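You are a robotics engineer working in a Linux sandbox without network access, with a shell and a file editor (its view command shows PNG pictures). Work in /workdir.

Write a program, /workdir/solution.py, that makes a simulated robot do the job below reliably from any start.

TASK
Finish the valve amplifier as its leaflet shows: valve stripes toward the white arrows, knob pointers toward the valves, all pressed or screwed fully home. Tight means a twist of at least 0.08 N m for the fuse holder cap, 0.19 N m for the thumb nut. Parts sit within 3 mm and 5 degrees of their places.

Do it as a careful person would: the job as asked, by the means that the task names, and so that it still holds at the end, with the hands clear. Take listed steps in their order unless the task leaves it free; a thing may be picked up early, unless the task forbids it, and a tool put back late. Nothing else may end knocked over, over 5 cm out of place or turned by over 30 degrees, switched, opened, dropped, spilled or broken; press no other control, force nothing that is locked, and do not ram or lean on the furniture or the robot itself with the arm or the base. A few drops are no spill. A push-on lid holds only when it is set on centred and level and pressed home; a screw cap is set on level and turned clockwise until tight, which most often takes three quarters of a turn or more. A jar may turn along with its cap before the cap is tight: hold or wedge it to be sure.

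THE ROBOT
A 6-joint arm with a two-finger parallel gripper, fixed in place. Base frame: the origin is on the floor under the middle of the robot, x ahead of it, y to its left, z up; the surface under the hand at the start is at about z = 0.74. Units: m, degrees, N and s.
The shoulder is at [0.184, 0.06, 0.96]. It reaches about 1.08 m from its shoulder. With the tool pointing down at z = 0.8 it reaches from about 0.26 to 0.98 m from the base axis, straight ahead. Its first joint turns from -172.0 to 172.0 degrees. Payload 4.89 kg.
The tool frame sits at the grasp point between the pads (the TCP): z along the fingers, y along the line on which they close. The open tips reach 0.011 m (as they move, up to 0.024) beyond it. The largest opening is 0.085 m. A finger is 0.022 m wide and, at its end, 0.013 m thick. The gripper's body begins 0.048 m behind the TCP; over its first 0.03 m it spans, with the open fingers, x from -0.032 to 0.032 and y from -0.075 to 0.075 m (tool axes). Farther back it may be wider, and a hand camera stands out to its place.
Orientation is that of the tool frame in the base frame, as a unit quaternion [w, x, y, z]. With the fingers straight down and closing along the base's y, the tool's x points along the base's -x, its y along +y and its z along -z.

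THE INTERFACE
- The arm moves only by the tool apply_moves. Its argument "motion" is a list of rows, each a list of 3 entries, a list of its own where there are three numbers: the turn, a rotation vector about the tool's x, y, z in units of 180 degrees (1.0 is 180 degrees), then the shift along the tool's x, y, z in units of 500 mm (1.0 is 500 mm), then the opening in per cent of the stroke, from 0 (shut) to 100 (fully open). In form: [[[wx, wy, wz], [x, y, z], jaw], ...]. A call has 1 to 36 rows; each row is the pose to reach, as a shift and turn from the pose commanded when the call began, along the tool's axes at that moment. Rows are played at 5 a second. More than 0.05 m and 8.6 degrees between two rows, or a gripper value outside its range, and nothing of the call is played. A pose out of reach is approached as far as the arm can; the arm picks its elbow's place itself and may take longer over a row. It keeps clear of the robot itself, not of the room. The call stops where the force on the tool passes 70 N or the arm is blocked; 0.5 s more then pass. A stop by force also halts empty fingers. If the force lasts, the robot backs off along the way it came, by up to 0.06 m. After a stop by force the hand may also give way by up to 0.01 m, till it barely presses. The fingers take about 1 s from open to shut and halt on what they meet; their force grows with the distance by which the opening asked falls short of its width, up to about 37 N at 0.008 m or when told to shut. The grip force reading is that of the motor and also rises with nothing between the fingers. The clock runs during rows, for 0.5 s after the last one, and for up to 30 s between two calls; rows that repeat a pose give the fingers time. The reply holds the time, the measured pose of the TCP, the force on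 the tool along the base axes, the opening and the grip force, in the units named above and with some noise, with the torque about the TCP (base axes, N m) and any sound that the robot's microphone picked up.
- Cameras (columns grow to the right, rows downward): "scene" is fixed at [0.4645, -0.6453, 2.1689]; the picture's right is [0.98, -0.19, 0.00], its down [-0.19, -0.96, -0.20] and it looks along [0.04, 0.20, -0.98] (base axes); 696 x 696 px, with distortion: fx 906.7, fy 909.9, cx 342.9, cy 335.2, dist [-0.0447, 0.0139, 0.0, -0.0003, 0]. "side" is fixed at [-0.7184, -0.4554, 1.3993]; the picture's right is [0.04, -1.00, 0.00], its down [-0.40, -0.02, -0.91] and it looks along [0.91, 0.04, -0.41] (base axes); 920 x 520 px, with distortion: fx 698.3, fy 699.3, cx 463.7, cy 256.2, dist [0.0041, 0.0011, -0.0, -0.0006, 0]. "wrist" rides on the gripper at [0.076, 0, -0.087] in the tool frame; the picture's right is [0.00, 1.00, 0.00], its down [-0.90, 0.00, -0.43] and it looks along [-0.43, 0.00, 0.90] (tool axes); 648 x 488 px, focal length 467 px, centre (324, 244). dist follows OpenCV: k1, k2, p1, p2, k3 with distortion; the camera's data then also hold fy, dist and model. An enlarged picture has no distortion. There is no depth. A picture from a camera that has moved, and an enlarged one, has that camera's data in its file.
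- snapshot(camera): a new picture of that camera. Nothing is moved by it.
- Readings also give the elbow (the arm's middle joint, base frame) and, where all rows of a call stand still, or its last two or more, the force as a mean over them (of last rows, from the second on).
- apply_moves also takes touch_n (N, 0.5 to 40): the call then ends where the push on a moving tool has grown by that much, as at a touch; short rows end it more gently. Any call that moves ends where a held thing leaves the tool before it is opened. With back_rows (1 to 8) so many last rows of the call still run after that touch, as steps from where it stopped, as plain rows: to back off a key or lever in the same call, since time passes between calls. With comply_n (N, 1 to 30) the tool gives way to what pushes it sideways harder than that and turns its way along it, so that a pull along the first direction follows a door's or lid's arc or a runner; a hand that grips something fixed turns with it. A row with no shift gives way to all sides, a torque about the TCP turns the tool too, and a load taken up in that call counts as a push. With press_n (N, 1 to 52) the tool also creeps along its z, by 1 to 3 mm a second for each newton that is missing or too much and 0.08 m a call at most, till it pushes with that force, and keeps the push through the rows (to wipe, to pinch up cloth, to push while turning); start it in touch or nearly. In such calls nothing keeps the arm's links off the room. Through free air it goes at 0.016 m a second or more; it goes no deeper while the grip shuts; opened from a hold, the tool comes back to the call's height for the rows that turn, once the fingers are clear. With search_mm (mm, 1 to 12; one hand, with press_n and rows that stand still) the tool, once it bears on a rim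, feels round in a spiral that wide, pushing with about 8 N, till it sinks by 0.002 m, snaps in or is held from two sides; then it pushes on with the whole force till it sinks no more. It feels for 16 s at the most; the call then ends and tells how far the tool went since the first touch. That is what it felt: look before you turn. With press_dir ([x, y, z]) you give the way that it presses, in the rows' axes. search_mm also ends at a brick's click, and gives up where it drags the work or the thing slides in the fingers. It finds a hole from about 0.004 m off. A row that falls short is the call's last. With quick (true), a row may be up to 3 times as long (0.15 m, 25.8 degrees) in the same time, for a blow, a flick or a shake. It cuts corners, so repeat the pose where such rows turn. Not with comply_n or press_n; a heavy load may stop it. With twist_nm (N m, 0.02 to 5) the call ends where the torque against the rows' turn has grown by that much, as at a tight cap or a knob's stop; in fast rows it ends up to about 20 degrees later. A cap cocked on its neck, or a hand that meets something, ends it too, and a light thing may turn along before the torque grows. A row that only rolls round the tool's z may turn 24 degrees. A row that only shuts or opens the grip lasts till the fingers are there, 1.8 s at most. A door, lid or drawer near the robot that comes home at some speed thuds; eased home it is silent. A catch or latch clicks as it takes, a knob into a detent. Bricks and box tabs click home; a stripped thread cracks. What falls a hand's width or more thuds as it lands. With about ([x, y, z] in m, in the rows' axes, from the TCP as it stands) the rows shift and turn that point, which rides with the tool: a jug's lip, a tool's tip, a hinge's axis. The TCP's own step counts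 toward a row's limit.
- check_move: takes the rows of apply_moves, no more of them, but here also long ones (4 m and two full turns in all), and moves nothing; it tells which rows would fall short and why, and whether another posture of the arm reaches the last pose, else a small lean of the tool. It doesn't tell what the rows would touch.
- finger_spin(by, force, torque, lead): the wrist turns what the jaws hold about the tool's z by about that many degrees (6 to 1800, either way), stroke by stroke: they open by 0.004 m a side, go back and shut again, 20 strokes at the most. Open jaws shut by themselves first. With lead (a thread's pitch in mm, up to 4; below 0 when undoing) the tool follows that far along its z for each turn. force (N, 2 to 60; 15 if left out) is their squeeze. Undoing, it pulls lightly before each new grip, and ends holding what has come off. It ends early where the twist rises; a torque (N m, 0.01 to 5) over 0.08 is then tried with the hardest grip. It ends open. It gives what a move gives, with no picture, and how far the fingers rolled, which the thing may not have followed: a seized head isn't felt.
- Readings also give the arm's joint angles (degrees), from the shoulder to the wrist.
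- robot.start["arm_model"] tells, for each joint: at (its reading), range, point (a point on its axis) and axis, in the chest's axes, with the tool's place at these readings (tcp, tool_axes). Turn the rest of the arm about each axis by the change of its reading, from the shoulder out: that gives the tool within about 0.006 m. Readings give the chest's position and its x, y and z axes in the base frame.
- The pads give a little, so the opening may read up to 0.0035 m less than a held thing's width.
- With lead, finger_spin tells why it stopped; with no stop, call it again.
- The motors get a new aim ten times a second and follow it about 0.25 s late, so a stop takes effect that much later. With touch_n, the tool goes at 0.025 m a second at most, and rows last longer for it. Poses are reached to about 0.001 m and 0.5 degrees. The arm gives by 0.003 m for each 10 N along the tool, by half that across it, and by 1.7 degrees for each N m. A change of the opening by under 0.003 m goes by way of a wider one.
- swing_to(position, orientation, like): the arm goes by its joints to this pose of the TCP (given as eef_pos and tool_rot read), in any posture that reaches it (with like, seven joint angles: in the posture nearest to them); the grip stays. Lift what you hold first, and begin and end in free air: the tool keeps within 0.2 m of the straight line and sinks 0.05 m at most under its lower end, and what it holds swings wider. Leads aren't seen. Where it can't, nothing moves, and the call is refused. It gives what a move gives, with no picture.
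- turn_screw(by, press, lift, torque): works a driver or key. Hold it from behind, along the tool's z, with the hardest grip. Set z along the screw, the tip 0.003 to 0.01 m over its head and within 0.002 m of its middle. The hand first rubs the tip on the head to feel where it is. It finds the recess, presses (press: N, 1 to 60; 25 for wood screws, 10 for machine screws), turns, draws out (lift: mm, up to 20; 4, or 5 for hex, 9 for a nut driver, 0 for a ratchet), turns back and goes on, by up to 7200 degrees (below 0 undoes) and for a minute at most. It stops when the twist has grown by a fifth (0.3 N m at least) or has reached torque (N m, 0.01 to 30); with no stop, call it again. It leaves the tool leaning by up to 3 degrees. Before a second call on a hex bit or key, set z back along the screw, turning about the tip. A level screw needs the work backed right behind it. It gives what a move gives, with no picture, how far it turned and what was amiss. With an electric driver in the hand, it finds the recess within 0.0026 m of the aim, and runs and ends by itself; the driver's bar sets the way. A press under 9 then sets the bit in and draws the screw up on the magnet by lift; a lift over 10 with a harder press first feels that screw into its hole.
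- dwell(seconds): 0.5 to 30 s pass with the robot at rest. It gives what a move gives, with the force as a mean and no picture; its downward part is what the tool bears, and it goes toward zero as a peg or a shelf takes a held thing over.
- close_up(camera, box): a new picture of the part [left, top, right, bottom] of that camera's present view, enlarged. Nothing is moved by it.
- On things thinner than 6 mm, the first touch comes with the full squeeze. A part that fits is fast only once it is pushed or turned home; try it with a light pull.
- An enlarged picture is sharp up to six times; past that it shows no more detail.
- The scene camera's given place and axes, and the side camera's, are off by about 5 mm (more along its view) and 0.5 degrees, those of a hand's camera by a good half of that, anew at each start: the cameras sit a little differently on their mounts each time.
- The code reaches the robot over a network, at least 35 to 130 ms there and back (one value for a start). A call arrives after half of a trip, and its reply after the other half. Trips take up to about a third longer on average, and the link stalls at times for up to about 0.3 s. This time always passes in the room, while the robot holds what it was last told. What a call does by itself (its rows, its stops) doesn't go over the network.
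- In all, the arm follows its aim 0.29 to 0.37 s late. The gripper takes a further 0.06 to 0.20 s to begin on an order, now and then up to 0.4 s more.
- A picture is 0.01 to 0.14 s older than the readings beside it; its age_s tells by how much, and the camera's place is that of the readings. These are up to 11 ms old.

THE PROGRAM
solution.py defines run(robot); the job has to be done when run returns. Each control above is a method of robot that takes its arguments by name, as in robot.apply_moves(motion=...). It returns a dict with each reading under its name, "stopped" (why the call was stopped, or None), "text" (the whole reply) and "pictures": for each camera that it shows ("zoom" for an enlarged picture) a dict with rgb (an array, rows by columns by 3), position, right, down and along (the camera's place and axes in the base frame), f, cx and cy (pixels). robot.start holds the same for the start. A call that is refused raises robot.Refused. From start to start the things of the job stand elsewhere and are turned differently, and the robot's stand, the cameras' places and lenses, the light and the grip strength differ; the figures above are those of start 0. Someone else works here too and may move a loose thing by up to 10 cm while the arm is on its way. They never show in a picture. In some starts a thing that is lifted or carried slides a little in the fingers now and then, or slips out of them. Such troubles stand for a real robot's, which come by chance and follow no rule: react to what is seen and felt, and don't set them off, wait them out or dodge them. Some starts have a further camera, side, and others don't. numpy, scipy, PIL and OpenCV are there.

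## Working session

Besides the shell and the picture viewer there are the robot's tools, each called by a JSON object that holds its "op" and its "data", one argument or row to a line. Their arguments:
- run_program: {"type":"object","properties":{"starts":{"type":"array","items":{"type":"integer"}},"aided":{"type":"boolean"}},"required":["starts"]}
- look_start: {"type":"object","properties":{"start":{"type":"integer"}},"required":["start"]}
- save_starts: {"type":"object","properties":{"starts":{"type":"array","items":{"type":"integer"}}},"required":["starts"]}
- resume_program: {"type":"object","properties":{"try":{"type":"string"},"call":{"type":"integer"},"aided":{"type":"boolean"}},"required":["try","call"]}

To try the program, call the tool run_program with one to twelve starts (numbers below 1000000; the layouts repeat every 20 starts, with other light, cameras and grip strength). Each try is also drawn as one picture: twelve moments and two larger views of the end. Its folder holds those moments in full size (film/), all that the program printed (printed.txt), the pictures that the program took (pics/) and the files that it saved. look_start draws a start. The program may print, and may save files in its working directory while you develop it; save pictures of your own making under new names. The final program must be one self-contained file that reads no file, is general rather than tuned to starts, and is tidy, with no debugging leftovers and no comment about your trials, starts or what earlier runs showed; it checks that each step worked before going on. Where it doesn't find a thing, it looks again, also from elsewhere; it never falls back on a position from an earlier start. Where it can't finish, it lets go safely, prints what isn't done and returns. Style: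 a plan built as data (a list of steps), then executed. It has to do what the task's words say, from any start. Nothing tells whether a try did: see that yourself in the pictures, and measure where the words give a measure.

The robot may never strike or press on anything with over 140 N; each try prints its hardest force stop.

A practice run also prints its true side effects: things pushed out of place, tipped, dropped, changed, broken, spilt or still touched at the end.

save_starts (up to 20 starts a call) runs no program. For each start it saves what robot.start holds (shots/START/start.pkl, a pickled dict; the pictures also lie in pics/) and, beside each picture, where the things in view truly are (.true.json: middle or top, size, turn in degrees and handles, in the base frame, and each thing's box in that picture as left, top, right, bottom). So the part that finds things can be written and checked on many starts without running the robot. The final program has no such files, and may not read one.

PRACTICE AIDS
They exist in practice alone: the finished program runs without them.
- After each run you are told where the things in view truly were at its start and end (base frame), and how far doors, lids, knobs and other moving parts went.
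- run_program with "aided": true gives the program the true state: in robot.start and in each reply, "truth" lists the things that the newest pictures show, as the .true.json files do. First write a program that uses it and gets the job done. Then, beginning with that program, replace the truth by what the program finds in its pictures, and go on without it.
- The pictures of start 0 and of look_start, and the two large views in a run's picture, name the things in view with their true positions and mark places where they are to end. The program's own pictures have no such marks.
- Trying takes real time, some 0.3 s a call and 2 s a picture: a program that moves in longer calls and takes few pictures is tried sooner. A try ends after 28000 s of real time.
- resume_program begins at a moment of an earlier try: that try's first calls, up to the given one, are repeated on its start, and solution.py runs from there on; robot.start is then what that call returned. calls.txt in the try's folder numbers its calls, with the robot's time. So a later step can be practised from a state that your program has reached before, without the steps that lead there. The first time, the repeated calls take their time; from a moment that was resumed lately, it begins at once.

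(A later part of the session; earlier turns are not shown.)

```bash
cd /workdir; ls; ls dev src; wc -l src/*.py; cat build.sh; cat src/a_base.py
```

```text
__pycache__
build.sh
dev
pics
runs
shots
solution.py
src
start0
dev:
ba0.py
common.py
dbg.py
lib0.py
lib1.py
mont.py
rims.py
sec.sh
show.py
slides.py
t_bias.py
t_cal.py
t_leaf.py
t_spot.py
tri1.py
tri2.py
vis0.py
x3.npy
x_all.py
x_push.py
x_screw.py
x_survey.py

src:
a_base.py
b_chassis.py
c_parts.py
d_room.py
e_arm.py
f_bench.py
g_job.py
  152 src/a_base.py
   85 src/b_chassis.py
  365 src/c_parts.py
   67 src/d_room.py
  219 src/e_arm.py
  141 src/f_bench.py
  325 src/g_job.py
 1354 total
#!/bin/bash
cd /workdir; cat src/*.py "$@" > solution.py; python3 -m py_compile solution.py && python3 -m pyflakes solution.py 2>/dev/null | grep -v "imported but\|redefinition" | head
"""Assembles the valve amplifier as its leaflet shows.

Lengths are in millimetres and angles in degrees. The chassis frame has its origin on the table
under the middle socket, x along the row of sockets (left to right) and y toward the back.
A heading is the direction in which the hand camera looks while the fingers point down.
"""
import cv2
import numpy as np
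from scipy import ndimage
from scipy.optimize import least_squares, minimize
from scipy.spatial.transform import Rotation

UP = np.array([0.0, 0.0, 1.0])
TABLE_GUESS = 740.0

DECK = 62.0
SOCKET_TOP = 76.0
SOCKETS = [(52.0 * k, 0.0) for k in range(-2, 3)]
SHAFTS = [(-130.0 + 52.0 * k, -57.0) for k in range(4)]
LAMP = (82.0, -57.0)
HOLDER = (135.0, -57.0)
POSTS = [(-150.0, 0.0), (150.0, 0.0)]
POST_SHOULDER = 186.0
POST_TOP = 203.0


class Trouble(Exception):
    """A step did not work."""


class Slipped(Trouble):
    """The part left the fingers."""


# ---------------------------------------------------------------- geometry

def wrap(angle):
    return (angle + 180.0) % 360.0 - 180.0


def rot_z(angle):
    c, s = np.cos(np.radians(angle)), np.sin(np.radians(angle))
    return np.array([[c, -s, 0.0], [s, c, 0.0], [0.0, 0.0, 1.0]])


def direction(angle):
    return rot_z(angle)[:, 0]


def bearing(vector):
    return float(np.degrees(np.arctan2(vector[1], vector[0])))


def pointing_down(heading, lean=0.0):
    """Tool axes for a heading; a positive lean turns the camera toward looking straight down."""
    return rot_z(heading) @ np.diag([-1.0, 1.0, -1.0]) @ Rotation.from_euler('y', lean, degrees=True).as_matrix()


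def at_height(point, z):
    return np.array([point[0], point[1], z], float)


def apart(a, b):
    return float(np.hypot(a[0] - b[0], a[1] - b[1]))


class Frame:
    """An upright frame: an origin and a turn about the vertical."""

    def __init__(self, origin, yaw):
        self.origin, self.yaw = np.array(origin, float), float(yaw)
        self.axes = rot_z(yaw)

    def world(self, x, y, z=0.0):
        return self.origin + np.stack(np.broadcast_arrays(x, y, z), -1) @ self.axes.T

    def local(self, points):
        return (np.asarray(points) - self.origin) @ self.axes


class View:
    """A picture with its camera. `mount` corrects the camera's given place (shift, then turn)."""

    def __init__(self, picture, mount=np.zeros(6)):
        self.picture = picture
        self.rgb = np.ascontiguousarray(picture['rgb'])
        u, _, v = np.linalg.svd(np.array([picture['right'], picture['down'], picture['along']]).T)
        self.given_axes = u @ v
        self.given_place = 1000.0 * np.array(picture['position'])
        self.focal = np.array([picture['f'], picture.get('fy') or picture['f']])
        self.centre = np.array([picture['cx'], picture['cy']]) - 0.5
        self.dist = picture.get('dist')
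        self.clear = np.ones(self.rgb.shape[:2], np.uint8)
        self.remount(mount)

    def remount(self, mount):
        self.place = self.given_place + self.given_axes @ mount[:3]
        self.axes = self.given_axes @ Rotation.from_rotvec(mount[3:6], degrees=True).as_matrix()

    def pixels(self, points):
        local = (np.asarray(points) - self.place) @ self.axes
        flat = local[..., :2] / np.maximum(local[..., 2:], 1e-3)
        if self.dist is not None:
            k1, k2, p1, p2, k3 = self.dist
            x, y = flat[..., 0], flat[..., 1]
            r = np.minimum(x * x + y * y, 1.0)
            gain = 1 + r * (k1 + r * (k2 + r * k3))
            flat = np.stack([x * gain + 2 * p1 * x * y + p2 * (r + 2 * x * x),
                             y * gain + p1 * (r + 2 * y * y) + 2 * p2 * x * y], -1)
        return flat * self.focal + self.centre

    def sees(self, points, margin=0.0):
        size = np.array(self.rgb.shape[1::-1]) - 1
        pixels = self.pixels(points)
        return ((pixels >= margin) & (pixels <= size - margin)).all(-1)

    def shows(self, points):
        """Whether points are in the picture and not known to be covered."""
        pixels = np.clip(np.rint(self.pixels(points)), 0, np.array(self.clear.shape[::-1]) - 1).astype(int)
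        return self.sees(points) & (self.clear[pixels[..., 1], pixels[..., 0]] > 0)

    def grain(self, point):
        """Millimetres to a pixel at that point."""
        return float((np.asarray(point) - self.place) @ self.axes[:, 2] / self.focal[0])

    def colours(self, points, image=None):
        """The picture's values at points in space, in an array of the points' shape."""
        image = self.rgb if image is None else image
        pixels = self.pixels(points).astype(np.float32)
        flat = pixels.reshape(-1, pixels.shape[-2], 2)
        values = cv2.remap(image, flat[..., 0], flat[..., 1], cv2.INTER_LINEAR, borderMode=cv2.BORDER_REPLICATE)
        return values.reshape(pixels.shape[:-1] + image.shape[2:]).astype(np.float32)

    def smoothed(self, point, blur):
        """The picture, blurred by that many millimetres at the point's distance."""
        sigma = max(blur / abs(self.grain(point)), 0.3)
        return cv2.GaussianBlur(self.rgb.astype(np.float32), (0, 0), sigma)


def grid(half_x, half_y, step):
    nx, ny = int(round(half_x / step)), int(round(half_y / step))
    return np.meshgrid(np.arange(-nx, nx + 1) * step, np.arange(-ny, ny + 1) * step)


def peak(scores):
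    """The highest score of a map and its place (column, row) from the map's middle, between cells."""
    row, col = np.unravel_index(np.argmax(scores), scores.shape)
    place = np.array([col - (scores.shape[1] - 1) / 2, row - (scores.shape[0] - 1) / 2])
    for k, line, i in ((0, scores[row], col), (1, scores[:, col], row)):
        if 0 < i < len(line) - 1:
            place[k] += 0.5 * (line[i + 1] - line[i - 1]) / max(2 * line[i] - line[i - 1] - line[i + 1], 1e-9)
    return float(scores[row, col]), place
```

```bash
cd /workdir; cat src/b_chassis.py src/c_parts.py
```

```text
# ---------------------------------------------------------------- finding the chassis

PIN_HOLES = 8.67 * np.array([direction(22.5 + 45.0 * k) for k in range(8)])


def deck_pattern(x, y):
    """The bare chassis from above."""
    image = np.empty(x.shape + (3,), np.float32)
    image[:] = (130, 135, 125)
    image[(abs(x) < 180) & (y > -89) & (y < 101)] = (55, 95, 110)
    image[(abs(x) < 170) & (y > -87) & (y < -35)] = (225, 215, 175)
    image[(y > 49) & (y < 101) & (((x > -150) & (x < -50)) | ((x > 45) & (x < 150)))] = (25, 25, 25)
    for sx, sy in SOCKETS:
        image[np.hypot(x - sx, y - sy) < 16] = (205, 205, 195)
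    return cv2.GaussianBlur(image, (0, 0), 0.8)


def spot_chassis(view):
    """How well the chassis is matched anywhere on the table, and its rough frame."""
    step, level = 5.0, TABLE_GUESS + DECK + 5
    middle = view.place + view.axes[:, 2] * (level - view.place[2]) / view.axes[2, 2]
    image = view.smoothed(middle, 2.5)
    pattern = deck_pattern(*grid(190, 110, step))
    x, y = grid(750, 750, step)

    def match(yaw):
        frame = Frame(middle, yaw)
        points = frame.world(x, y)
        plan = view.colours(points, image)
        seen = view.sees(points)
        plan[~seen] = np.median(plan[seen], 0)
        plan += np.random.default_rng(0).normal(0, 3, plan.shape).astype(np.float32)
        score, place = peak(cv2.matchTemplate(plan, pattern, cv2.TM_CCOEFF_NORMED))
        return score, yaw, frame.world(*(place * step), TABLE_GUESS - level)

    _, yaw, _ = max((match(yaw) for yaw in range(0, 360, 8)), key=lambda m: m[0])
    score, yaw, origin = max((match(yaw + turn) for turn in range(-5, 6)), key=lambda m: m[0])
    return score, Frame(origin, wrap(yaw))


def pin_holes(view, chassis, reach):
    """Pin holes of the empty sockets: their places on the chassis and in the picture."""
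    step = 0.25
    x, y = grid(13, 13, step)
    pattern = np.ones(x.shape, np.float32)
    for hole in PIN_HOLES:
        pattern -= np.clip((1.4 - np.hypot(x - hole[0], y - hole[1])) / 0.5 + 0.5, 0, 1)
    ring = ((np.hypot(x, y) > 6.5) & (np.hypot(x, y) < 13)).astype(np.float32)
    wide_x, wide_y = grid(13 + reach, 13 + reach, step)
    near_x, near_y = grid(2.5, 2.5, step)
    near = np.hypot(near_x, near_y)
    places, pixels = [], []
    for sx, sy in SOCKETS:
        if not view.sees(chassis.world(sx + x[::104, ::104], sy + y[::104, ::104], SOCKET_TOP)).all():
            continue
        grey = view.colours(chassis.world(sx + wide_x, sy + wide_y, SOCKET_TOP)).mean(2)
        score, place = peak(np.nan_to_num(cv2.matchTemplate(grey, pattern, cv2.TM_CCOEFF_NORMED, mask=ring), posinf=0))
        if score < 0.62:
            continue
        for hole in PIN_HOLES:
            spot = np.array([sx, sy]) + place * step + hole[:2]
            for _ in range(3):
                patch = view.colours(chassis.world(spot[0] + near_x, spot[1] + near_y, SOCKET_TOP)).mean(2)
                light, dark = np.median(patch[(near > 2.0) & (near < 2.5)]), patch[near < 0.8].min()
                weight = np.clip((light - patch) / max(light - dark, 1.0) - 0.3, 0, 0.4) * (near < 2.25) + 1e-9
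                spot += np.array([(weight * near_x).sum(), (weight * near_y).sum()]) / weight.sum()
            places.append((sx + hole[0], sy + hole[1], SOCKET_TOP))
            pixels.append(view.pixels(chassis.world(*spot, SOCKET_TOP)))
    return np.reshape(places, (-1, 3)), np.reshape(pixels, (-1, 2))


def adjust(views, sightings, chassis):
    """The chassis frame and the camera's mount that fit all sightings, and the misfit in millimetres."""
    def misfit(values):
        frame, errors = Frame(values[6:9], values[9]), []
        for view, (places, pixels) in zip(views, sightings):
            view.remount(values[:6])
            errors.append(((view.pixels(frame.world(*places.T)) - pixels) * view.grain(chassis.origin)).ravel())
        return np.concatenate(errors + [values[:3] * 0.05, values[3:6] * 0.5, [(values[8] - TABLE_GUESS) * 0.02]])

    fit = least_squares(misfit, np.r_[np.zeros(6), chassis.origin, chassis.yaw], x_scale='jac', loss='soft_l1', f_scale=0.3)
    error = float(np.sqrt(np.mean(misfit(fit.x) ** 2)))
    return Frame(fit.x[6:9], fit.x[9]), fit.x[:6], error


# ---------------------------------------------------------------- finding the parts

class Kind:
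    """A kind of round part.

    outline: (radius, height) of the rings that make its silhouette.
    rims: (radius, height, share) of further visible edges; share is the part of the ring that shows.
    tint: ranges of brightness, redness and yellowness.
    """

    def __init__(self, name, radius, height, outline=(), rims=(), tint=None):
        self.name, self.radius, self.height = name, radius, height
        self.outline, self.rims, self.tint = outline, rims, tint


KNOB_OUTLINE = ((11.9, 1.1), (11.6, 16.5), (10.3, 19.0))
RED_KNOB = Kind('red knob', 12.0, 19.0, KNOB_OUTLINE, tint=((-9, 9), (0.55, 9), (-0.25, 0.3)))
BLACK_KNOB = Kind('black knob', 12.0, 19.0, KNOB_OUTLINE, tint=((-9, -0.55), (-0.15, 0.15), (-0.2, 0.1)))
JEWEL = Kind('lamp jewel', 10.0, 20.0, ((9.5, 4.2), (9.5, 12.2), (8.9, 14.5), (5.1, 19.0)), tint=((-9, 9), (-9, -0.6), (0.2, 9)))
CAP = Kind('fuse holder cap', 11.0, 30.0, ((11.0, 0.0), (11.0, 29.0)), tint=((-9, 9), (0.17, 0.58), (0.05, 0.5)))
NUT = Kind('thumb nut', 12.5, 14.0, ((12.0, 4.0), (12.0, 14.0)), ((3.5, 14.0, 1.0),), tint=((-9, 9), (0.0, 0.55), (0.52, 9)))
CAN = Kind('shield can', 19.0, 84.0, rims=((18.2, 84.0, 1.0), (8.0, 83.7, 1.0), (19.2, 83.0, 0.5)), tint=((-9, 9), (-0.15, 0.18), (-0.25, 0.15)))
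SHORT_VALVE = Kind('short valve', 15.0, 64.0, rims=((15.0, 1.7, 0.45), (14.95, 16.7, 0.5), (11.45, 25.2, 0.65)))
TALL_VALVE = Kind('tall valve', 16.0, 86.0, rims=((16.0, 1.5, 0.45), (15.95, 20.4, 0.5), (11.45, 29.1, 0.7)))
RECTIFIER = Kind('rectifier valve', 21.0, 98.0, rims=((16.6, 1.7, 0.45), (16.55, 20.4, 0.5), (11.45, 29.1, 0.7)))
GUARD = Kind('valve guard', 27.0, 14.0)
FUSE = Kind('fuse', 3.0, 32.0, ((3.1, 25.0), (3.0, 31.5)), ((2.6, 32.0, 1.0),))
LOOSE_KINDS = (RED_KNOB, BLACK_KNOB, JEWEL, CAP, NUT, CAN)


def tints(rgb, grey):
    """Log brightness, redness and yellowness of colours, against the table's grey."""
    logs = np.log((rgb + 6.0) / (grey + 6.0))
    return logs.mean(-1), logs[..., 0] - logs[..., 1], logs[..., 1] - logs[..., 2]


def table_grey(view):
    """The colour of the table: the commonest pale, nearly neutral one."""
    rgb = view.rgb[::4, ::4].reshape(-1, 3).astype(np.float32)
    high, low = rgb.max(1), rgb.min(1)
    neutral = (low > 0.72 * high) & (high > 65) & (high < 250)
    return np.median(rgb[neutral], 0) if neutral.sum() > 50 else np.full(3, 130.0, np.float32)


def likeness(rgb, grey, tint):
    """From 0 to 1, how well colours lie within a tint's ranges."""
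    result = 1.0
    for value, (low, high), soft in zip(tints(rgb, grey), tint, (0.25, 0.1, 0.1)):
        result = result * np.clip(np.minimum(value - low, high - value) / soft + 0.5, 0, 1)
    return result.astype(np.float32)


def ring_kernel(inner, outer, step, wave=None):
    x, y = grid(outer + step, outer + step, step)
    radius = np.hypot(x, y)
    kernel = np.clip(np.minimum(radius - inner, outer - radius) / step + 0.5, 0, 1)
    kernel /= kernel.sum()
    return (kernel if wave is None else kernel * wave(2 * np.arctan2(y, x))).astype(np.float32)


def round_edges(plan, radius, step):
    """For each cell of a plan view, how well edges follow a circle around it (up to 1)."""
    logs = np.log(plan + 6.0)
    dx, dy = (cv2.Sobel(logs, cv2.CV_32F, *axis) / (8 * step) for axis in ((1, 0), (0, 1)))
    xx, yy, xy = (dx * dx).mean(2), (dy * dy).mean(2), (dx * dy).mean(2)
    power = xx + yy + 0.015 ** 2
    return sum(cv2.filter2D(part / power, -1, ring_kernel(radius - 1.2, radius + 1.2, step, wave))
               for part, wave in ((xx - yy, np.cos), (2 * xy, np.sin)))


def evidence(view, kind, frame, x, y, step):
    """For each spot of a grid on the table, how much it looks as if the part stood there."""
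    image = view.smoothed(frame.origin, 0.5)
    grey = table_grey(view)
    match = likeness(image, grey, kind.tint)
    top = view.colours(frame.world(x, y, kind.height - 1), image)
    if kind is CAN:
        rings = [round_edges(top, radius, step) for radius in (18.5, 8.0)]
        plain = cv2.filter2D(view.colours(frame.world(x, y, kind.height), match), -1, ring_kernel(0, 17, step))
        return np.sqrt(np.clip(rings[0], 0, 1) * np.clip(rings[1], 0, 1)) * 1.6 * plain
    levels = [view.colours(frame.world(x, y, share * kind.height), match) for share in (0.25, 0.5, 0.85)]
    inside = cv2.filter2D(np.mean(levels, 0), -1, ring_kernel(-1, 0.8 * kind.radius, step))
    around = cv2.filter2D(levels[1], -1, ring_kernel(kind.radius + 4, kind.radius + 11, step))
    if kind is BLACK_KNOB:
        rim = cv2.filter2D(view.colours(frame.world(x, y, kind.height - 2), match), -1, ring_kernel(9.5, 12.0, step))
        neutral = cv2.filter2D(likeness(top, grey, CAN.tint), -1, ring_kernel(-1, 9, step))
        shape = np.clip(round_edges(top, 11.5, step) / 0.55, 0, 1)
        return (np.maximum(inside, 0.5 * (rim + shape)) - around) * neutral * (0.5 + 0.5 * shape)
    return inside - 1.3 * around


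def cover(view, corners):
    """Marks what lies behind a convex body as unseen."""
    ahead = (corners - view.place) @ view.axes[:, 2] > 20
    if ahead.sum() >= 3:
        pixels = np.clip(view.pixels(corners[ahead]), -3e4, 3e4).astype(np.int32)
        cv2.fillConvexPoly(view.clear, cv2.convexHull(pixels), 0)


def box_corners(low, high):
    return np.array(np.meshgrid(*zip(low, high))).reshape(3, -1).T


def candidates(views, kind, frame, half_x, half_y):
    """Likely places of a part around the frame's origin, the best first, as (score, place)."""
    step = 1.0 if kind in (CAN, BLACK_KNOB) else 2.0
    x, y = grid(half_x, half_y, step)
    middle = frame.world(x, y, 0.9 * kind.height)
    total, weight = 0.0, 0.0
    for view in views:
        seen = cv2.filter2D(view.shows(middle).astype(np.float32), -1, ring_kernel(-1, kind.radius, step)) ** 3
        total, weight = total + seen * evidence(view, kind, frame, x, y, step), weight + seen
    score = total / (weight + 0.12)
    rows, cols = np.nonzero((score == ndimage.maximum_filter(score, int(24 / step) + 1)) & (score > 0.3))
    return sorted(((float(score[r, c]), frame.world(x[r, c], y[r, c])) for r, c in zip(rows, cols)), key=lambda c: -c[0])


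def ring_points(base, axes, radius, height, angles):
    angles = np.radians(angles)
    return base + np.stack(np.broadcast_arrays(radius * np.cos(angles), radius * np.sin(angles), height), -1) @ axes.T


def contour(view, kind, base, axes):
    """Points along the edges that the part shows to the camera, and a second point a little farther along each."""
    points, onward = [], []
    if kind.outline:
        cloud = np.vstack([ring_points(base, axes, r, z, np.arange(0, 360, 7.5)) for r, z in kind.outline])
        loop = cloud[cv2.convexHull(view.pixels(cloud).astype(np.float32), returnPoints=False)[:, 0]]
        loop = np.vstack([loop, loop[:1]])
        run = np.r_[0, np.cumsum(np.linalg.norm(np.diff(view.pixels(loop), axis=0), axis=1))]
        for shift, store in ((0.0, points), (0.003, onward)):
            marks = (np.arange(80) / 80 + shift) * run[-1]
            store.append(np.stack([np.interp(marks, run, loop[:, k]) for k in range(3)], -1))
    facing = bearing((view.place - base) @ axes)
    for radius, height, share in kind.rims:
        angles = facing + np.linspace(-180, 180, int(50 * share), endpoint=False) * share
        points.append(ring_points(base, axes, radius, height, angles))
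        onward.append(ring_points(base, axes, radius, height, angles + 1))
    return np.vstack(points), np.vstack(onward)


def edge_fit(view, points, onward, ways, reach, expected=0.0):
    """Shifts a set of edge points along two ways until they lie on the picture's edges.

    Gives the strength of the edges (0 to 1) and the shift. `expected` favours small shifts.
    """
    along = view.pixels(onward) - view.pixels(points)
    normals = (along[:, ::-1] * [1, -1] / np.linalg.norm(along, axis=1, keepdims=True)).astype(np.float32)
    shown = view.shows(points)
    if shown.mean() < 0.3:
        return 0.0, np.zeros(3)
    points, normals = points[shown], normals[shown]
    grain = view.grain(points.mean(0))
    shift, score = np.zeros(3), 0.0
    for span, step, blur in ((reach, 0.5, 0.45), (0.8, 0.1, 0.2)):
        image = np.log(view.smoothed(points.mean(0), max(blur, 0.6 * grain)) + 10.0)
        a, b = grid(span, span, step)
        offsets = shift + a.reshape(-1, 1) * ways[0] + b.reshape(-1, 1) * ways[1]
        pixels = view.pixels(points + offsets[:, None]).astype(np.float32)
        gap = normals * np.float32(max(1.5 * blur / grain, 1.0))
        near, far = (cv2.remap(image, *np.moveaxis(pixels + side * gap, -1, 0), cv2.INTER_LINEAR,
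                               borderMode=cv2.BORDER_REPLICATE) for side in (-1, 1))
        contrast = np.sqrt(((near - far) ** 2).mean(-1))
        scores = (contrast / (contrast + 0.2)).mean(1) - expected * np.linalg.norm(offsets, axis=1)
        score, place = peak(scores.reshape(a.shape))
        shift = shift + step * (place[0] * ways[0] + place[1] * ways[1])
    return score, shift


def pinpoint(view, kind, base, reach=4.0):
    """The exact place of a part that stands near `base`, and the strength of its edges."""
    score, shift = edge_fit(view, *contour(view, kind, base, np.eye(3)), np.eye(3), reach)
    return score, base + shift


def match_plan(view, image, pattern, half_x, half_y, around, reach, height, turns, step):
    """Searches a flat pattern at a height, near a frame. Gives the score and the pattern's frame."""
    template = cv2.GaussianBlur(pattern(*grid(half_x, half_y, step)).astype(np.float32), (0, 0), 0.7)
    image = cv2.GaussianBlur(image, (0, 0), 0.4 * step / view.grain(around.origin))
    x, y = grid(half_x + reach, half_y + reach, step)
    best = (-1.0, around)
    for turn in turns:
        frame = Frame(around.origin, around.yaw + turn)
        points = frame.world(x, y, height)
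        plan, shown = view.colours(points, image), view.shows(points)
        if shown.any():
            plan[~shown] = np.median(plan[shown])
            plan += np.random.default_rng(0).normal(0, 0.04, plan.shape).astype(np.float32)
            score, place = peak(cv2.matchTemplate(plan, template, cv2.TM_CCOEFF_NORMED))
            best = max(best, (score, Frame(frame.world(*(place * step)), frame.yaw)), key=lambda m: m[0])
    return best


def fit_frame(view, frame, points, onward, reach=5.0):
    """Moves and turns a frame a little until each half of its edges lies on the picture's edges."""
    shown = view.shows(frame.world(*points.T))
    points, onward = points[shown], onward[shown]
    if len(points) < 20 or np.ptp(points[:, 0]) < 30:
        return 0.0, frame
    left = points[:, 0] < points[:, 0].mean()
    for span in (reach, 1.0):
        ends, shifts, scores = [], [], []
        for half in (left, ~left):
            score, shift = edge_fit(view, frame.world(*points[half].T), frame.world(*onward[half].T), frame.axes.T, span)
            ends.append(points[half, 0].mean())
            shifts.append(shift @ frame.axes)
            scores.append(score)
        slope = (shifts[1][1] - shifts[0][1]) / (ends[1] - ends[0])
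        along = np.average([shifts[0][0], shifts[1][0]], weights=np.square(scores) + 1e-6)
        frame = Frame(frame.world(along, shifts[0][1] - slope * ends[0]), frame.yaw + np.degrees(slope))
    return min(scores), frame


def line_points(*segments):
    """Edge points along straight segments, each with a point a little farther along."""
    points, onward = [], []
    for start, end in np.array(segments, float):
        count = max(int(np.linalg.norm(end - start) / 4), 2)
        marks = start + (np.arange(count)[:, None] + 0.5) / count * (end - start)
        points.append(marks)
        onward.append(marks + 0.01 * (end - start))
    return np.vstack(points), np.vstack(onward)


RACK_TOP = 20.0
RACK_SPAN = (-183.0, 142.0)
RACK_SEATS = (-112.0, -56.0, 0.0, 56.0, 112.0)
RACK_FUSE = -164.0


RACK_TINT = ((-1.1, 0.1), (-0.12, 0.12), (-0.25, -0.05))
RACK_EDGES = line_points(*[((RACK_SPAN[0], y, RACK_TOP), (RACK_SPAN[1], y, RACK_TOP)) for y in (-30, 30)],
                         *[((x, -30, RACK_TOP), (x, 30, RACK_TOP)) for x in RACK_SPAN for _ in range(3)])


def rack_pattern(x, y):
    image = np.where((x > RACK_SPAN[0]) & (x < RACK_SPAN[1]) & (abs(y) < 30), 1.0, 0.0)
    for seat in RACK_SEATS:
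        image[np.hypot(x - seat, y) < 20] = 0.35
    return image


def find_rack(view, around):
    """The rack's frame: its origin is under the middle valve, its x points away from the fuse."""
    image = likeness(view.smoothed(around.origin, 1.0), table_grey(view), RACK_TINT)
    score, frame = match_plan(view, image, rack_pattern, 200, 42, around, 200, RACK_TOP, range(-45, 46, 3), 4.0)
    score, frame = match_plan(view, image, rack_pattern, 200, 42, frame, 8, RACK_TOP, np.arange(-2, 2.1, 0.5), 2.0)
    return score, fit_frame(view, frame, *RACK_EDGES)[1]


def valve_kind(views, base):
    """Tells a valve by the colour of its base; None if the seat is empty."""
    samples = []
    for view in views:
        facing = bearing(view.place - base) + np.arange(-50, 51, 10)
        points = np.stack([ring_points(base, np.eye(3), 15.0, z, facing) for z in (5, 9, 13)])
        if view.shows(points).all():
            samples.append([np.median(value) for value in tints(view.colours(points), table_grey(view))])
    if not samples:
        return None
    bright, red, yellow = np.mean(samples, 0)
    return SHORT_VALVE if red > 0.3 else RECTIFIER if yellow > 0.1 and bright > -1.0 else TALL_VALVE if bright < -0.75 else None


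def ridge(values, gap):
    """By how much each column stands out from those `gap` to either side, in most rows."""
    sides = np.maximum(np.roll(values, gap, 1), np.roll(values, -gap, 1))
    return ndimage.gaussian_filter1d(np.median(values - sides, 0), gap / 4, mode='wrap')


def mark_angle(profile, values, gap):
    """The strength and the middle, in degrees, of the light mark that a profile shows."""
    top = int(np.argmax(profile))
    near = np.arange(-gap, gap + 1)
    light = np.median(values[:, (top + near) % 360], 0)
    light = light - np.linspace(light[0], light[-1], len(light))
    weight = np.clip(light / max(light.max(), 1e-6) - 0.25, 0, 0.5) + 1e-9
    return float(profile[top]), top + float(weight @ near / weight.sum())


def stripe(view, kind, base, axes=np.eye(3)):
    """The strength and the direction, in the given axes, of the white stripe on a valve's base."""
    angles = np.arange(360.0)
    points = np.stack([ring_points(base, axes, kind.rims[0][0] + 0.2, z, angles) for z in np.linspace(4, 15, 9)])
    values = np.log(view.colours(points, view.smoothed(base, 0.2)).min(-1) + 15.0)
    facing = abs(wrap(angles - bearing((view.place - base) @ axes))) < 62
    return mark_angle(ridge(values, 11) * (facing & view.shows(points).all(0)), values, 11)


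def pointer(view, base, axes=np.eye(3)):
    """The strength and the direction, in the given axes, of the white line on a knob."""
    image = view.smoothed(base, 0.15)
    points = np.stack([ring_points(base, axes, r, 19.1, np.arange(360.0)) for r in np.linspace(5.5, 9.5, 9)])
    values = np.log(view.colours(points, image).min(-1) + 15.0)
    strength, angle = mark_angle(ridge(values, 18), values, 18)
    across, along = np.meshgrid(np.linspace(-2.2, 2.2, 45), np.linspace(3.5, 9.3, 15))
    strip = base + np.stack([along, across, np.full_like(along, 19.1)], -1) @ (axes @ rot_z(angle)).T
    light = view.colours(strip, image).min(-1)
    light -= np.linspace(light[:, :4].mean(1), light[:, -4:].mean(1), 45, axis=1)
    weight = np.clip(light / np.maximum(light.max(1, keepdims=True), 1.0) - 0.3, 0, 0.4) + 1e-9
    slope = np.polyfit(along[:, 0], (weight * across).sum(1) / weight.sum(1), 1)[0]
    return strength, angle + float(np.clip(np.degrees(slope), -6, 6))


GUARD_TOP = 14.0
GUARD_SLOTS = np.arange(-120.0, 121.0, 16.0)
GUARD_EDGES = line_points(*[((x + side, -15, GUARD_TOP), (x + side, 15, GUARD_TOP)) for x in GUARD_SLOTS for side in (-3, 3)],
                          *[((x - 2.5, y, GUARD_TOP), (x + 2.5, y, GUARD_TOP)) for x in GUARD_SLOTS for y in (-17, 17)],
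                          *[((-165, y, GUARD_TOP), (165, y, GUARD_TOP)) for y in (-27, 27)])


def guard_pattern(x, y):
    image = np.where((abs(x) < 168) & (abs(y) < 27), 0.35, 0.0)
    image[(abs(x) < 124) & (abs(abs(x) % 16 - 8) < 3) & (abs(y) < 17)] = -0.9
    image[np.hypot(abs(x) - 150, y) < 3.8] = -0.9
    return image


def find_guard(view, around, reach, turns):
    image = np.log(view.rgb.mean(2, dtype=np.float32) + 10.0)
    _, frame = match_plan(view, image, guard_pattern, 180, 38, around, reach, GUARD_TOP, turns, 2.0)
    score, frame = match_plan(view, image, guard_pattern, 180, 38, frame, 20, GUARD_TOP, np.arange(-2, 2.1, 0.5), 1.0)
    return score, fit_frame(view, frame, *GUARD_EDGES)[1]


LEAFLET_LEAN = 30.0


def leaflet_points(x, s):
    """Points of the leaflet in its own frame; s runs up the sheet."""
    return np.stack(np.broadcast_arrays(x, s * np.sin(np.radians(LEAFLET_LEAN)), s * np.cos(np.radians(LEAFLET_LEAN))), -1)


def find_leaflet(views, chassis):
    """The frame of the leaflet's lower edge, from its white margin and its two large dark pictures."""
    x, s = (a.ravel() for a in np.meshgrid(np.arange(-224.0, 225.0, 14.0), np.r_[-18.0, -4.0, np.arange(4.0, 100.0, 13.0)]))
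    shade = np.where((abs(x) < 210) & (s > 0), 1.0, 0.3)
    shade[(x > 68) & (x < 192) & (s > 12) & (s < 76)] = -0.6
    shade[(abs(x + 20) < 45) & (s > 18) & (s < 76)] = -0.6
    sheet = leaflet_points(x, np.maximum(s, 0)) + np.minimum(s, 0)[:, None] * [0, 1, 0]
    images = [np.log(view.smoothed(chassis.world(0, 250), 5.0).mean(2) + 10.0) for view in views]

    def best(around, reach_x, reach_y, step, turns):
        found = []
        for turn in turns:
            origins = around.world(*(a.ravel() for a in grid(reach_x, reach_y, step)))
            points = origins[:, None] + sheet @ rot_z(around.yaw + turn).T
            total = 0.0
            for view, image in zip(views, images):
                shown = view.shows(points)
                count = shown.sum(1, keepdims=True) + 1e-6
                a, b = ((v - (v * shown).sum(1, keepdims=True) / count) * shown for v in (view.colours(points, image), shade))
                total = total + (a * b).sum(1) / np.sqrt((a * a).sum(1) * (b * b).sum(1) + 1.0) * np.sqrt(count[:, 0] / len(x))
            found.append((total.max(), Frame(origins[np.argmax(total)], around.yaw + turn)))
        return max(found, key=lambda f: f[0])

    _, frame = best(Frame(chassis.world(0, 260), chassis.yaw), 240, 150, 15.0, range(-32, 33, 4))
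    return best(frame, 15, 15, 3.0, range(-4, 5))


ARROW_EDGES = [((x + side * 5.1, -33.1, DECK), (x, -20.8, DECK)) for x, _ in SOCKETS for side in (-1, 1)]
PANEL_EDGES = line_points(*[((-168, y, DECK), (168, y, DECK)) for y in (-87.15, -34.95)],
                          *[((x, -86, DECK), (x, -36, DECK)) for x in (-170.1, 170.1) for _ in range(2)], *ARROW_EDGES * 2)
```

```bash
cd /workdir; cat src/d_room.py src/e_arm.py
```

```text
# ---------------------------------------------------------------- room for the hand

CAMERA_PLACE = np.array([76.2, 0.0, -86.7])
CAMERA_LEAN = 25.45


def tip_length(width):
    """How far the finger tips reach beyond the TCP at an opening."""
    return np.sqrt(57.15 ** 2 - (width / 2 - 4.9) ** 2) - 32.5


def hand_slabs(width, opening):
    """The hand as boxes: least x, greatest x, half of y, and the underside's height over the TCP."""
    tip = tip_length(width)
    return np.array([(-11, 11, opening / 2 + 13, -tip), (-13, 13, opening / 2 + 22, 24 - tip),
                     (-14, 14, opening / 2 + 31, 36 - tip), (-18, 18, 75, 34), (-30, 30, 32, 52),
                     (-37, 37, 30, 82), (-55, -30, 22, 82), (30, 100, 17, 78)])


def clearance(columns, tcp, heading, width, opening):
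    """The least gap between the hand and upright columns (x, y, radius, top) on its way down to the TCP's place."""
    columns = columns[np.hypot(*(columns[:, :2] - tcp[:2]).T) < 150]
    if not len(columns):
        return 50.0
    x, y = ((columns[:, :2] - tcp[:2]) @ pointing_down(heading)[:2, :2]).T
    low, high, half, under = hand_slabs(width, opening).T[:, :, None]
    dx, dy = np.maximum(low - x, x - high), abs(y) - half
    aside = np.hypot(np.maximum(dx, 0), np.maximum(dy, 0)) + np.minimum(np.maximum(dx, dy), 0) - columns[:, 2]
    return float(np.maximum(aside, tcp[2] + under - columns[:, 3]).min())


def in_sight(columns, tcp, heading, target):
    """Whether the hand camera has a free line to the target."""
    line = np.linspace(tcp + pointing_down(heading) @ CAMERA_PLACE, target, 30)[:, None]
    columns = columns[np.hypot(*(columns[:, :2] - tcp[:2]).T) < 100]
    return not ((np.linalg.norm(line[..., :2] - columns[:, :2], axis=2) < columns[:, 2] + 10) & (line[..., 2] < columns[:, 3])).any()


def block(frame, left, right, front, back, top):
    """A box as many thin columns."""
    x, y = (a.ravel() for a in np.meshgrid(np.linspace(left, right, int((right - left) / 6) + 2),
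                                           np.linspace(front, back, int((back - front) / 6) + 2)))
    points = frame.world(x, y, top)
    return np.c_[points[:, :2], np.zeros(len(x)), points[:, 2]]


def part_columns(kind, base):
    tiers = {SHORT_VALVE: ((15, 58), (10, 64)), TALL_VALVE: ((16, 80), (10, 86)),
             RECTIFIER: ((21, 66), (17, 78), (14, 98))}.get(kind, ((kind.radius + 0.5, kind.height),))
    return np.array([(base[0], base[1], radius, base[2] + top) for radius, top in tiers])


def chassis_columns(chassis):
    fixtures = ([(*xy, 16, SOCKET_TOP) for xy in SOCKETS] + [(*xy, 6, 76) for xy in SHAFTS + [LAMP]]
                + [(*xy, 6, POST_SHOULDER) for xy in POSTS] + [(*xy, 3, POST_TOP) for xy in POSTS]
                + [(*HOLDER, 10, 81), (-8, 69, 16, 107)] + [(128, y, 6, 62) for y in (-92, -98, -104)])
    x, y, radius, top = np.array(fixtures, float).T
    tops = chassis.world(x, y, top)
    return np.vstack([np.c_[tops[:, :2], radius, tops[:, 2]], block(chassis, -180, 180, -89, 101, DECK),
                      block(chassis, -152, -48, 47, 103, 112), block(chassis, 38, 157, 47, 103, 112)])


def leaflet_columns(leaflet):
    points = leaflet.world(*leaflet_points(*(a.ravel() for a in np.meshgrid(np.arange(-210, 211, 10), np.arange(5, 300, 10)))).T)
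    return np.c_[points[:, :2], np.full(len(points), 5.0), points[:, 2]]


# ---------------------------------------------------------------- the arm

STROKE = 85.0
WRIST_LIMIT = 165.0
ARM_LENGTH, WRIST_LENGTH, WRIST_ASIDE, WRIST_AHEAD = 820.0, 242.0, 134.0, 100.0
EASE = np.array([16.0, 10.0, 7.0, 5.0, 4.0, 3.0, 2.0, 1.0, 0.0])


def cover_fingers(view, place, axes, width):
    tip = tip_length(width)
    for side in (-1, 1):
        pad = box_corners((-11.5, width / 2 - 0.3, tip - 38), (11.5, width / 2 + 8, tip + 0.5))
        link = box_corners((-16, width / 2 - 0.3, tip - 62), (16, width / 2 + 32, tip - 40))
        cover(view, place + (np.vstack([pad, link]) * [1, side, 1]) @ axes.T)


class Arm:
    """Moves the tool to poses of the base frame and takes pictures with the hand camera."""

    def __init__(self, robot):
        self.robot = robot
        self.mount = np.zeros(6)
        self.bias = np.zeros(3)
        self.offsets = []
        self.heard = ''
        self.read(robot.start)
        self.jaw = min(self.width, STROKE)
        self.resume()
        model = robot.start['arm_model']
        chest = np.array(robot.start['chest axes']).T
        self.pivot = 1000.0 * (robot.start['chest position'] + chest @ model['point'][0])

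    def spare_reach(self, place, axes):
        """How far the elbow is from being stretched out with the tool at this pose."""
        wrist = place - WRIST_LENGTH * axes[:, 2] - self.pivot
        outward = np.sqrt(max(wrist[0] ** 2 + wrist[1] ** 2 - WRIST_ASIDE ** 2, 0.0)) - WRIST_AHEAD
        return ARM_LENGTH - np.hypot(outward, wrist[2])

    def within_reach(self, place, axes):
        """The place, drawn toward the robot as far as that is needed."""
        place = np.array(place, float)
        for _ in range(60):
            if self.spare_reach(place, axes) > 10:
                break
            place -= 5 * direction(bearing(place - self.pivot))
        return place

    def read(self, reply):
        self.reply = reply
        w, x, y, z = reply['tool_rot']
        self.axes = Rotation.from_quat([x, y, z, w]).as_matrix()
        self.place = 1000.0 * np.array(reply['eef_pos']) - self.bias
        self.force = np.array(reply['contact_force'])
        self.width = 1000.0 * reply['gripper_width']
        lines = reply.get('text', '').splitlines()
        self.stopped = reply.get('stopped') or ' '.join(line for line in lines if line.startswith('out of reach'))
        self.heard += ' '.join(line for line in lines if line.startswith('heard'))

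    def resume(self):
        """Takes the measured pose as the commanded one."""
        self.aim, self.aim_axes = self.place.copy(), self.axes.copy()

    def wrist_turn(self, place, heading):
        """The last joint's angle at such a pose, not wrapped beyond what the shortest turn gives."""
        swing = wrap(bearing(place - self.pivot) - bearing(self.place - self.pivot))
        return wrap(self.reply['joint angles'][-1] + swing - (heading - self.heading))

    def allows(self, place, heading):
        return abs(self.wrist_turn(place, heading)) < WRIST_LIMIT

    @property
    def upright(self):
        """The hand's axes with z up and x along the heading."""
        return self.axes * [-1, 1, -1]

    @property
    def heading(self):
        return bearing(self.aim_axes[:, 1]) - 90.0

    @property
    def lean(self):
        return float(np.degrees(np.arcsin(self.aim_axes[2, 0])))

    def play(self, poses, **options):
        """Runs through poses (place, axes), in as many calls as they need. False if a call was stopped."""
        for first in range(0, len(poses), 36):
            part = poses[first:first + 36]
            rows = [[list(Rotation.from_matrix(self.aim_axes.T @ axes).as_rotvec() / np.pi),
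                     list(self.aim_axes.T @ (place - self.aim) / 500.0),
                     float(np.clip(100.0 * self.jaw / STROKE, 0.0, 100.0))] for place, axes in part]
            self.read(self.robot.apply_moves(motion=rows, **options))
            if self.stopped:
                self.resume()
                if 'left the tool' in self.stopped:
                    raise Slipped('the part slipped out of the fingers')
                return False
            self.aim, self.aim_axes = part[-1]
        return True

    def route(self, stops, step=45.0, ease=True):
        """Poses along straight lines through stops (place, heading, lean), easing into the last."""
        poses = []
        here = np.r_[self.aim, 0.0, self.lean]
        roll = self.reply['joint angles'][-1]
        for k, (place, heading, lean) in enumerate(stops):
            swing = wrap(bearing(place - self.pivot) - bearing(self.place - self.pivot))
            there = np.r_[place, roll + swing - self.wrist_turn(place, heading), lean]
            length = np.linalg.norm(there[:3] - here[:3])
            tail = EASE[EASE < length] / length if ease and k == len(stops) - 1 and length > 2 else np.zeros(1)
            count = int(max(1, np.ceil(length / step), np.ceil(np.linalg.norm(there[3:] - here[3:]) / 8.0)))
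            if length < 0.01 and np.allclose(there, here, atol=0.01) and k < len(stops) - 1:
                continue
            for j, share in enumerate(np.r_[np.arange(1, count + 1) / count * (1 - tail[0]), 1 - tail[1:]]):
                turn = here[3:] + (there[3:] - here[3:]) * min((j + 1) / count, 1.0)
                poses.append((here[:3] + share * (there[:3] - here[:3]), pointing_down(self.heading + turn[0], turn[1])))
            here = there
        return poses

    def move(self, place=None, heading=None, lean=0.0, step=45.0, ease=True, **options):
        stop = (self.aim if place is None else np.array(place, float), self.heading if heading is None else heading, lean)
        return self.play(self.route([stop], step, ease), **options)

    def climb(self, place, heading, lean, level):
        """Stops from a place up to a level: straight up as far as the arm reaches, then drawn inward."""
        axes = pointing_down(heading, lean)
        top = at_height(place, level)
        while top[2] > place[2] and self.spare_reach(top, axes) < 10:
            top[2] -= 5
        return [(top, heading, lean), (self.within_reach(at_height(place, level), axes), heading, lean)]

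    def travel(self, place, heading, lean=0.0, level=None, ease=True):
        """Up to a safe level, across, and down to the place, where the tool comes to rest."""
        level = max(level, place[2])
        stops = self.climb(self.aim, self.heading, self.lean, level) if self.aim[2] < level - 1 else []
        if place[2] < level - 1:
            stops += self.climb(place, heading, lean, level)[::-1]
        poses = self.route(stops + [(np.array(place, float), heading, lean)], ease=ease)
        if not self.play(poses if ease else poses + poses[-1:] * 3):
            raise Trouble('the arm was stopped on its way: ' + self.stopped)

    def feel(self, place, force, step=4.0, beyond=0.0):
        """Goes straight to a place, and that far beyond it, until something resists with that force.

        A stop short of the place is tried again, as long as that gains ground. Gives the way that is left.
        """
        axes = self.aim_axes
        way = (place - self.aim) / np.linalg.norm(place - self.aim)
        left = np.inf
        for _ in range(6):
            length = (place - self.aim) @ way
            start, span = place - length * way, length + beyond
            count = int(np.ceil(span / step)) + 1
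            free = self.play([(start + way * span * k / count, axes) for k in range(1, count + 1)], touch_n=force)
            before, left = left, (place - self.place) @ way
            if free or left < 1.5 or before - left < 0.5:
                break
        return left

    def settle(self, place, heading, within=0.55):
        """Nudges the tool until it reads the pose."""
        axes = pointing_down(heading)
        for _ in range(6):
            error = place - self.place
            turn = Rotation.from_matrix(axes @ self.axes.T).as_rotvec(degrees=True)
            if abs(error[:2]).max() < within and abs(error[2]) < 1.1 and abs(turn).max() < 0.6:
                break
            nudge = Rotation.from_rotvec(np.clip(0.6 * turn * (abs(turn) > 0.3), -4, 4), degrees=True).as_matrix()
            self.play([(self.aim + np.clip(0.6 * error, -10, 10), nudge @ self.aim_axes)])
        self.aim, self.aim_axes = np.array(place, float), axes

    def set_jaw(self, width, rows=1):
        self.jaw = width
        return self.play([(self.aim, self.aim_axes)] * rows)

    def spin(self, angle, torque):
        """Turns what stands between the fingers clockwise. True if it resisted with that torque."""
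        self.read(self.robot.finger_spin(by=angle, force=15.0, torque=torque, lead=1.0))
        self.resume()
        self.jaw = self.width
        return 'twist' in self.stopped

    def look(self, box=None):
        """A picture of the hand camera, enlarged if a box is given."""
        if box is None:
            picture = self.robot.snapshot(camera='wrist')['pictures']['wrist']
        else:
            picture = self.robot.close_up(camera='wrist', box=[int(v) for v in box])['pictures']['zoom']
        self.offsets.append((self.axes, 1000.0 * (np.array(self.reply['eef_pos']) - picture['position'])))
        view = View(picture, self.mount)
        cover_fingers(view, self.place, self.axes, self.width)
        return view

    def look_at(self, middle, radius):
        """An enlarged picture of a ball in space."""
        lens = self.robot.start['pictures']['wrist']
        local = (middle - self.place) @ self.axes - CAMERA_PLACE
        down, right, along = Rotation.from_euler('y', CAMERA_LEAN, degrees=True).apply(local) * [-1, 1, 1]
        size = np.array(lens['rgb'].shape[1::-1])
        half = size * np.clip(lens['f'] * radius / along / size[1], 0.1, 0.5)
        centre = np.clip(lens['f'] * np.array([right, down]) / along + [lens['cx'], lens['cy']], half, size - half)
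        return self.look(np.r_[centre - half, centre + half])

    def learn_bias(self):
        """The pose reading has a small fixed offset against the camera's place; turning the tool reveals it."""
        rows = np.vstack([np.hstack([np.eye(3), -axes]) for axes, _ in self.offsets] + [0.05 * np.eye(6)])
        values = np.concatenate([offset + axes @ CAMERA_PLACE for axes, offset in self.offsets] + [np.zeros(6)])
        bias = np.linalg.lstsq(rows, values, rcond=None)[0][:3]
        self.aim = self.aim + self.bias - bias
        self.bias = bias
        self.read(self.reply)


def viewpoint(target, heading, lean, distance):
    """The tool's place from which the hand camera has the target in its middle at that distance."""
    axes = pointing_down(heading, lean)
    sight = axes @ [-np.sin(np.radians(CAMERA_LEAN)), 0.0, np.cos(np.radians(CAMERA_LEAN))]
    return np.asarray(target) - distance * sight - axes @ CAMERA_PLACE
```

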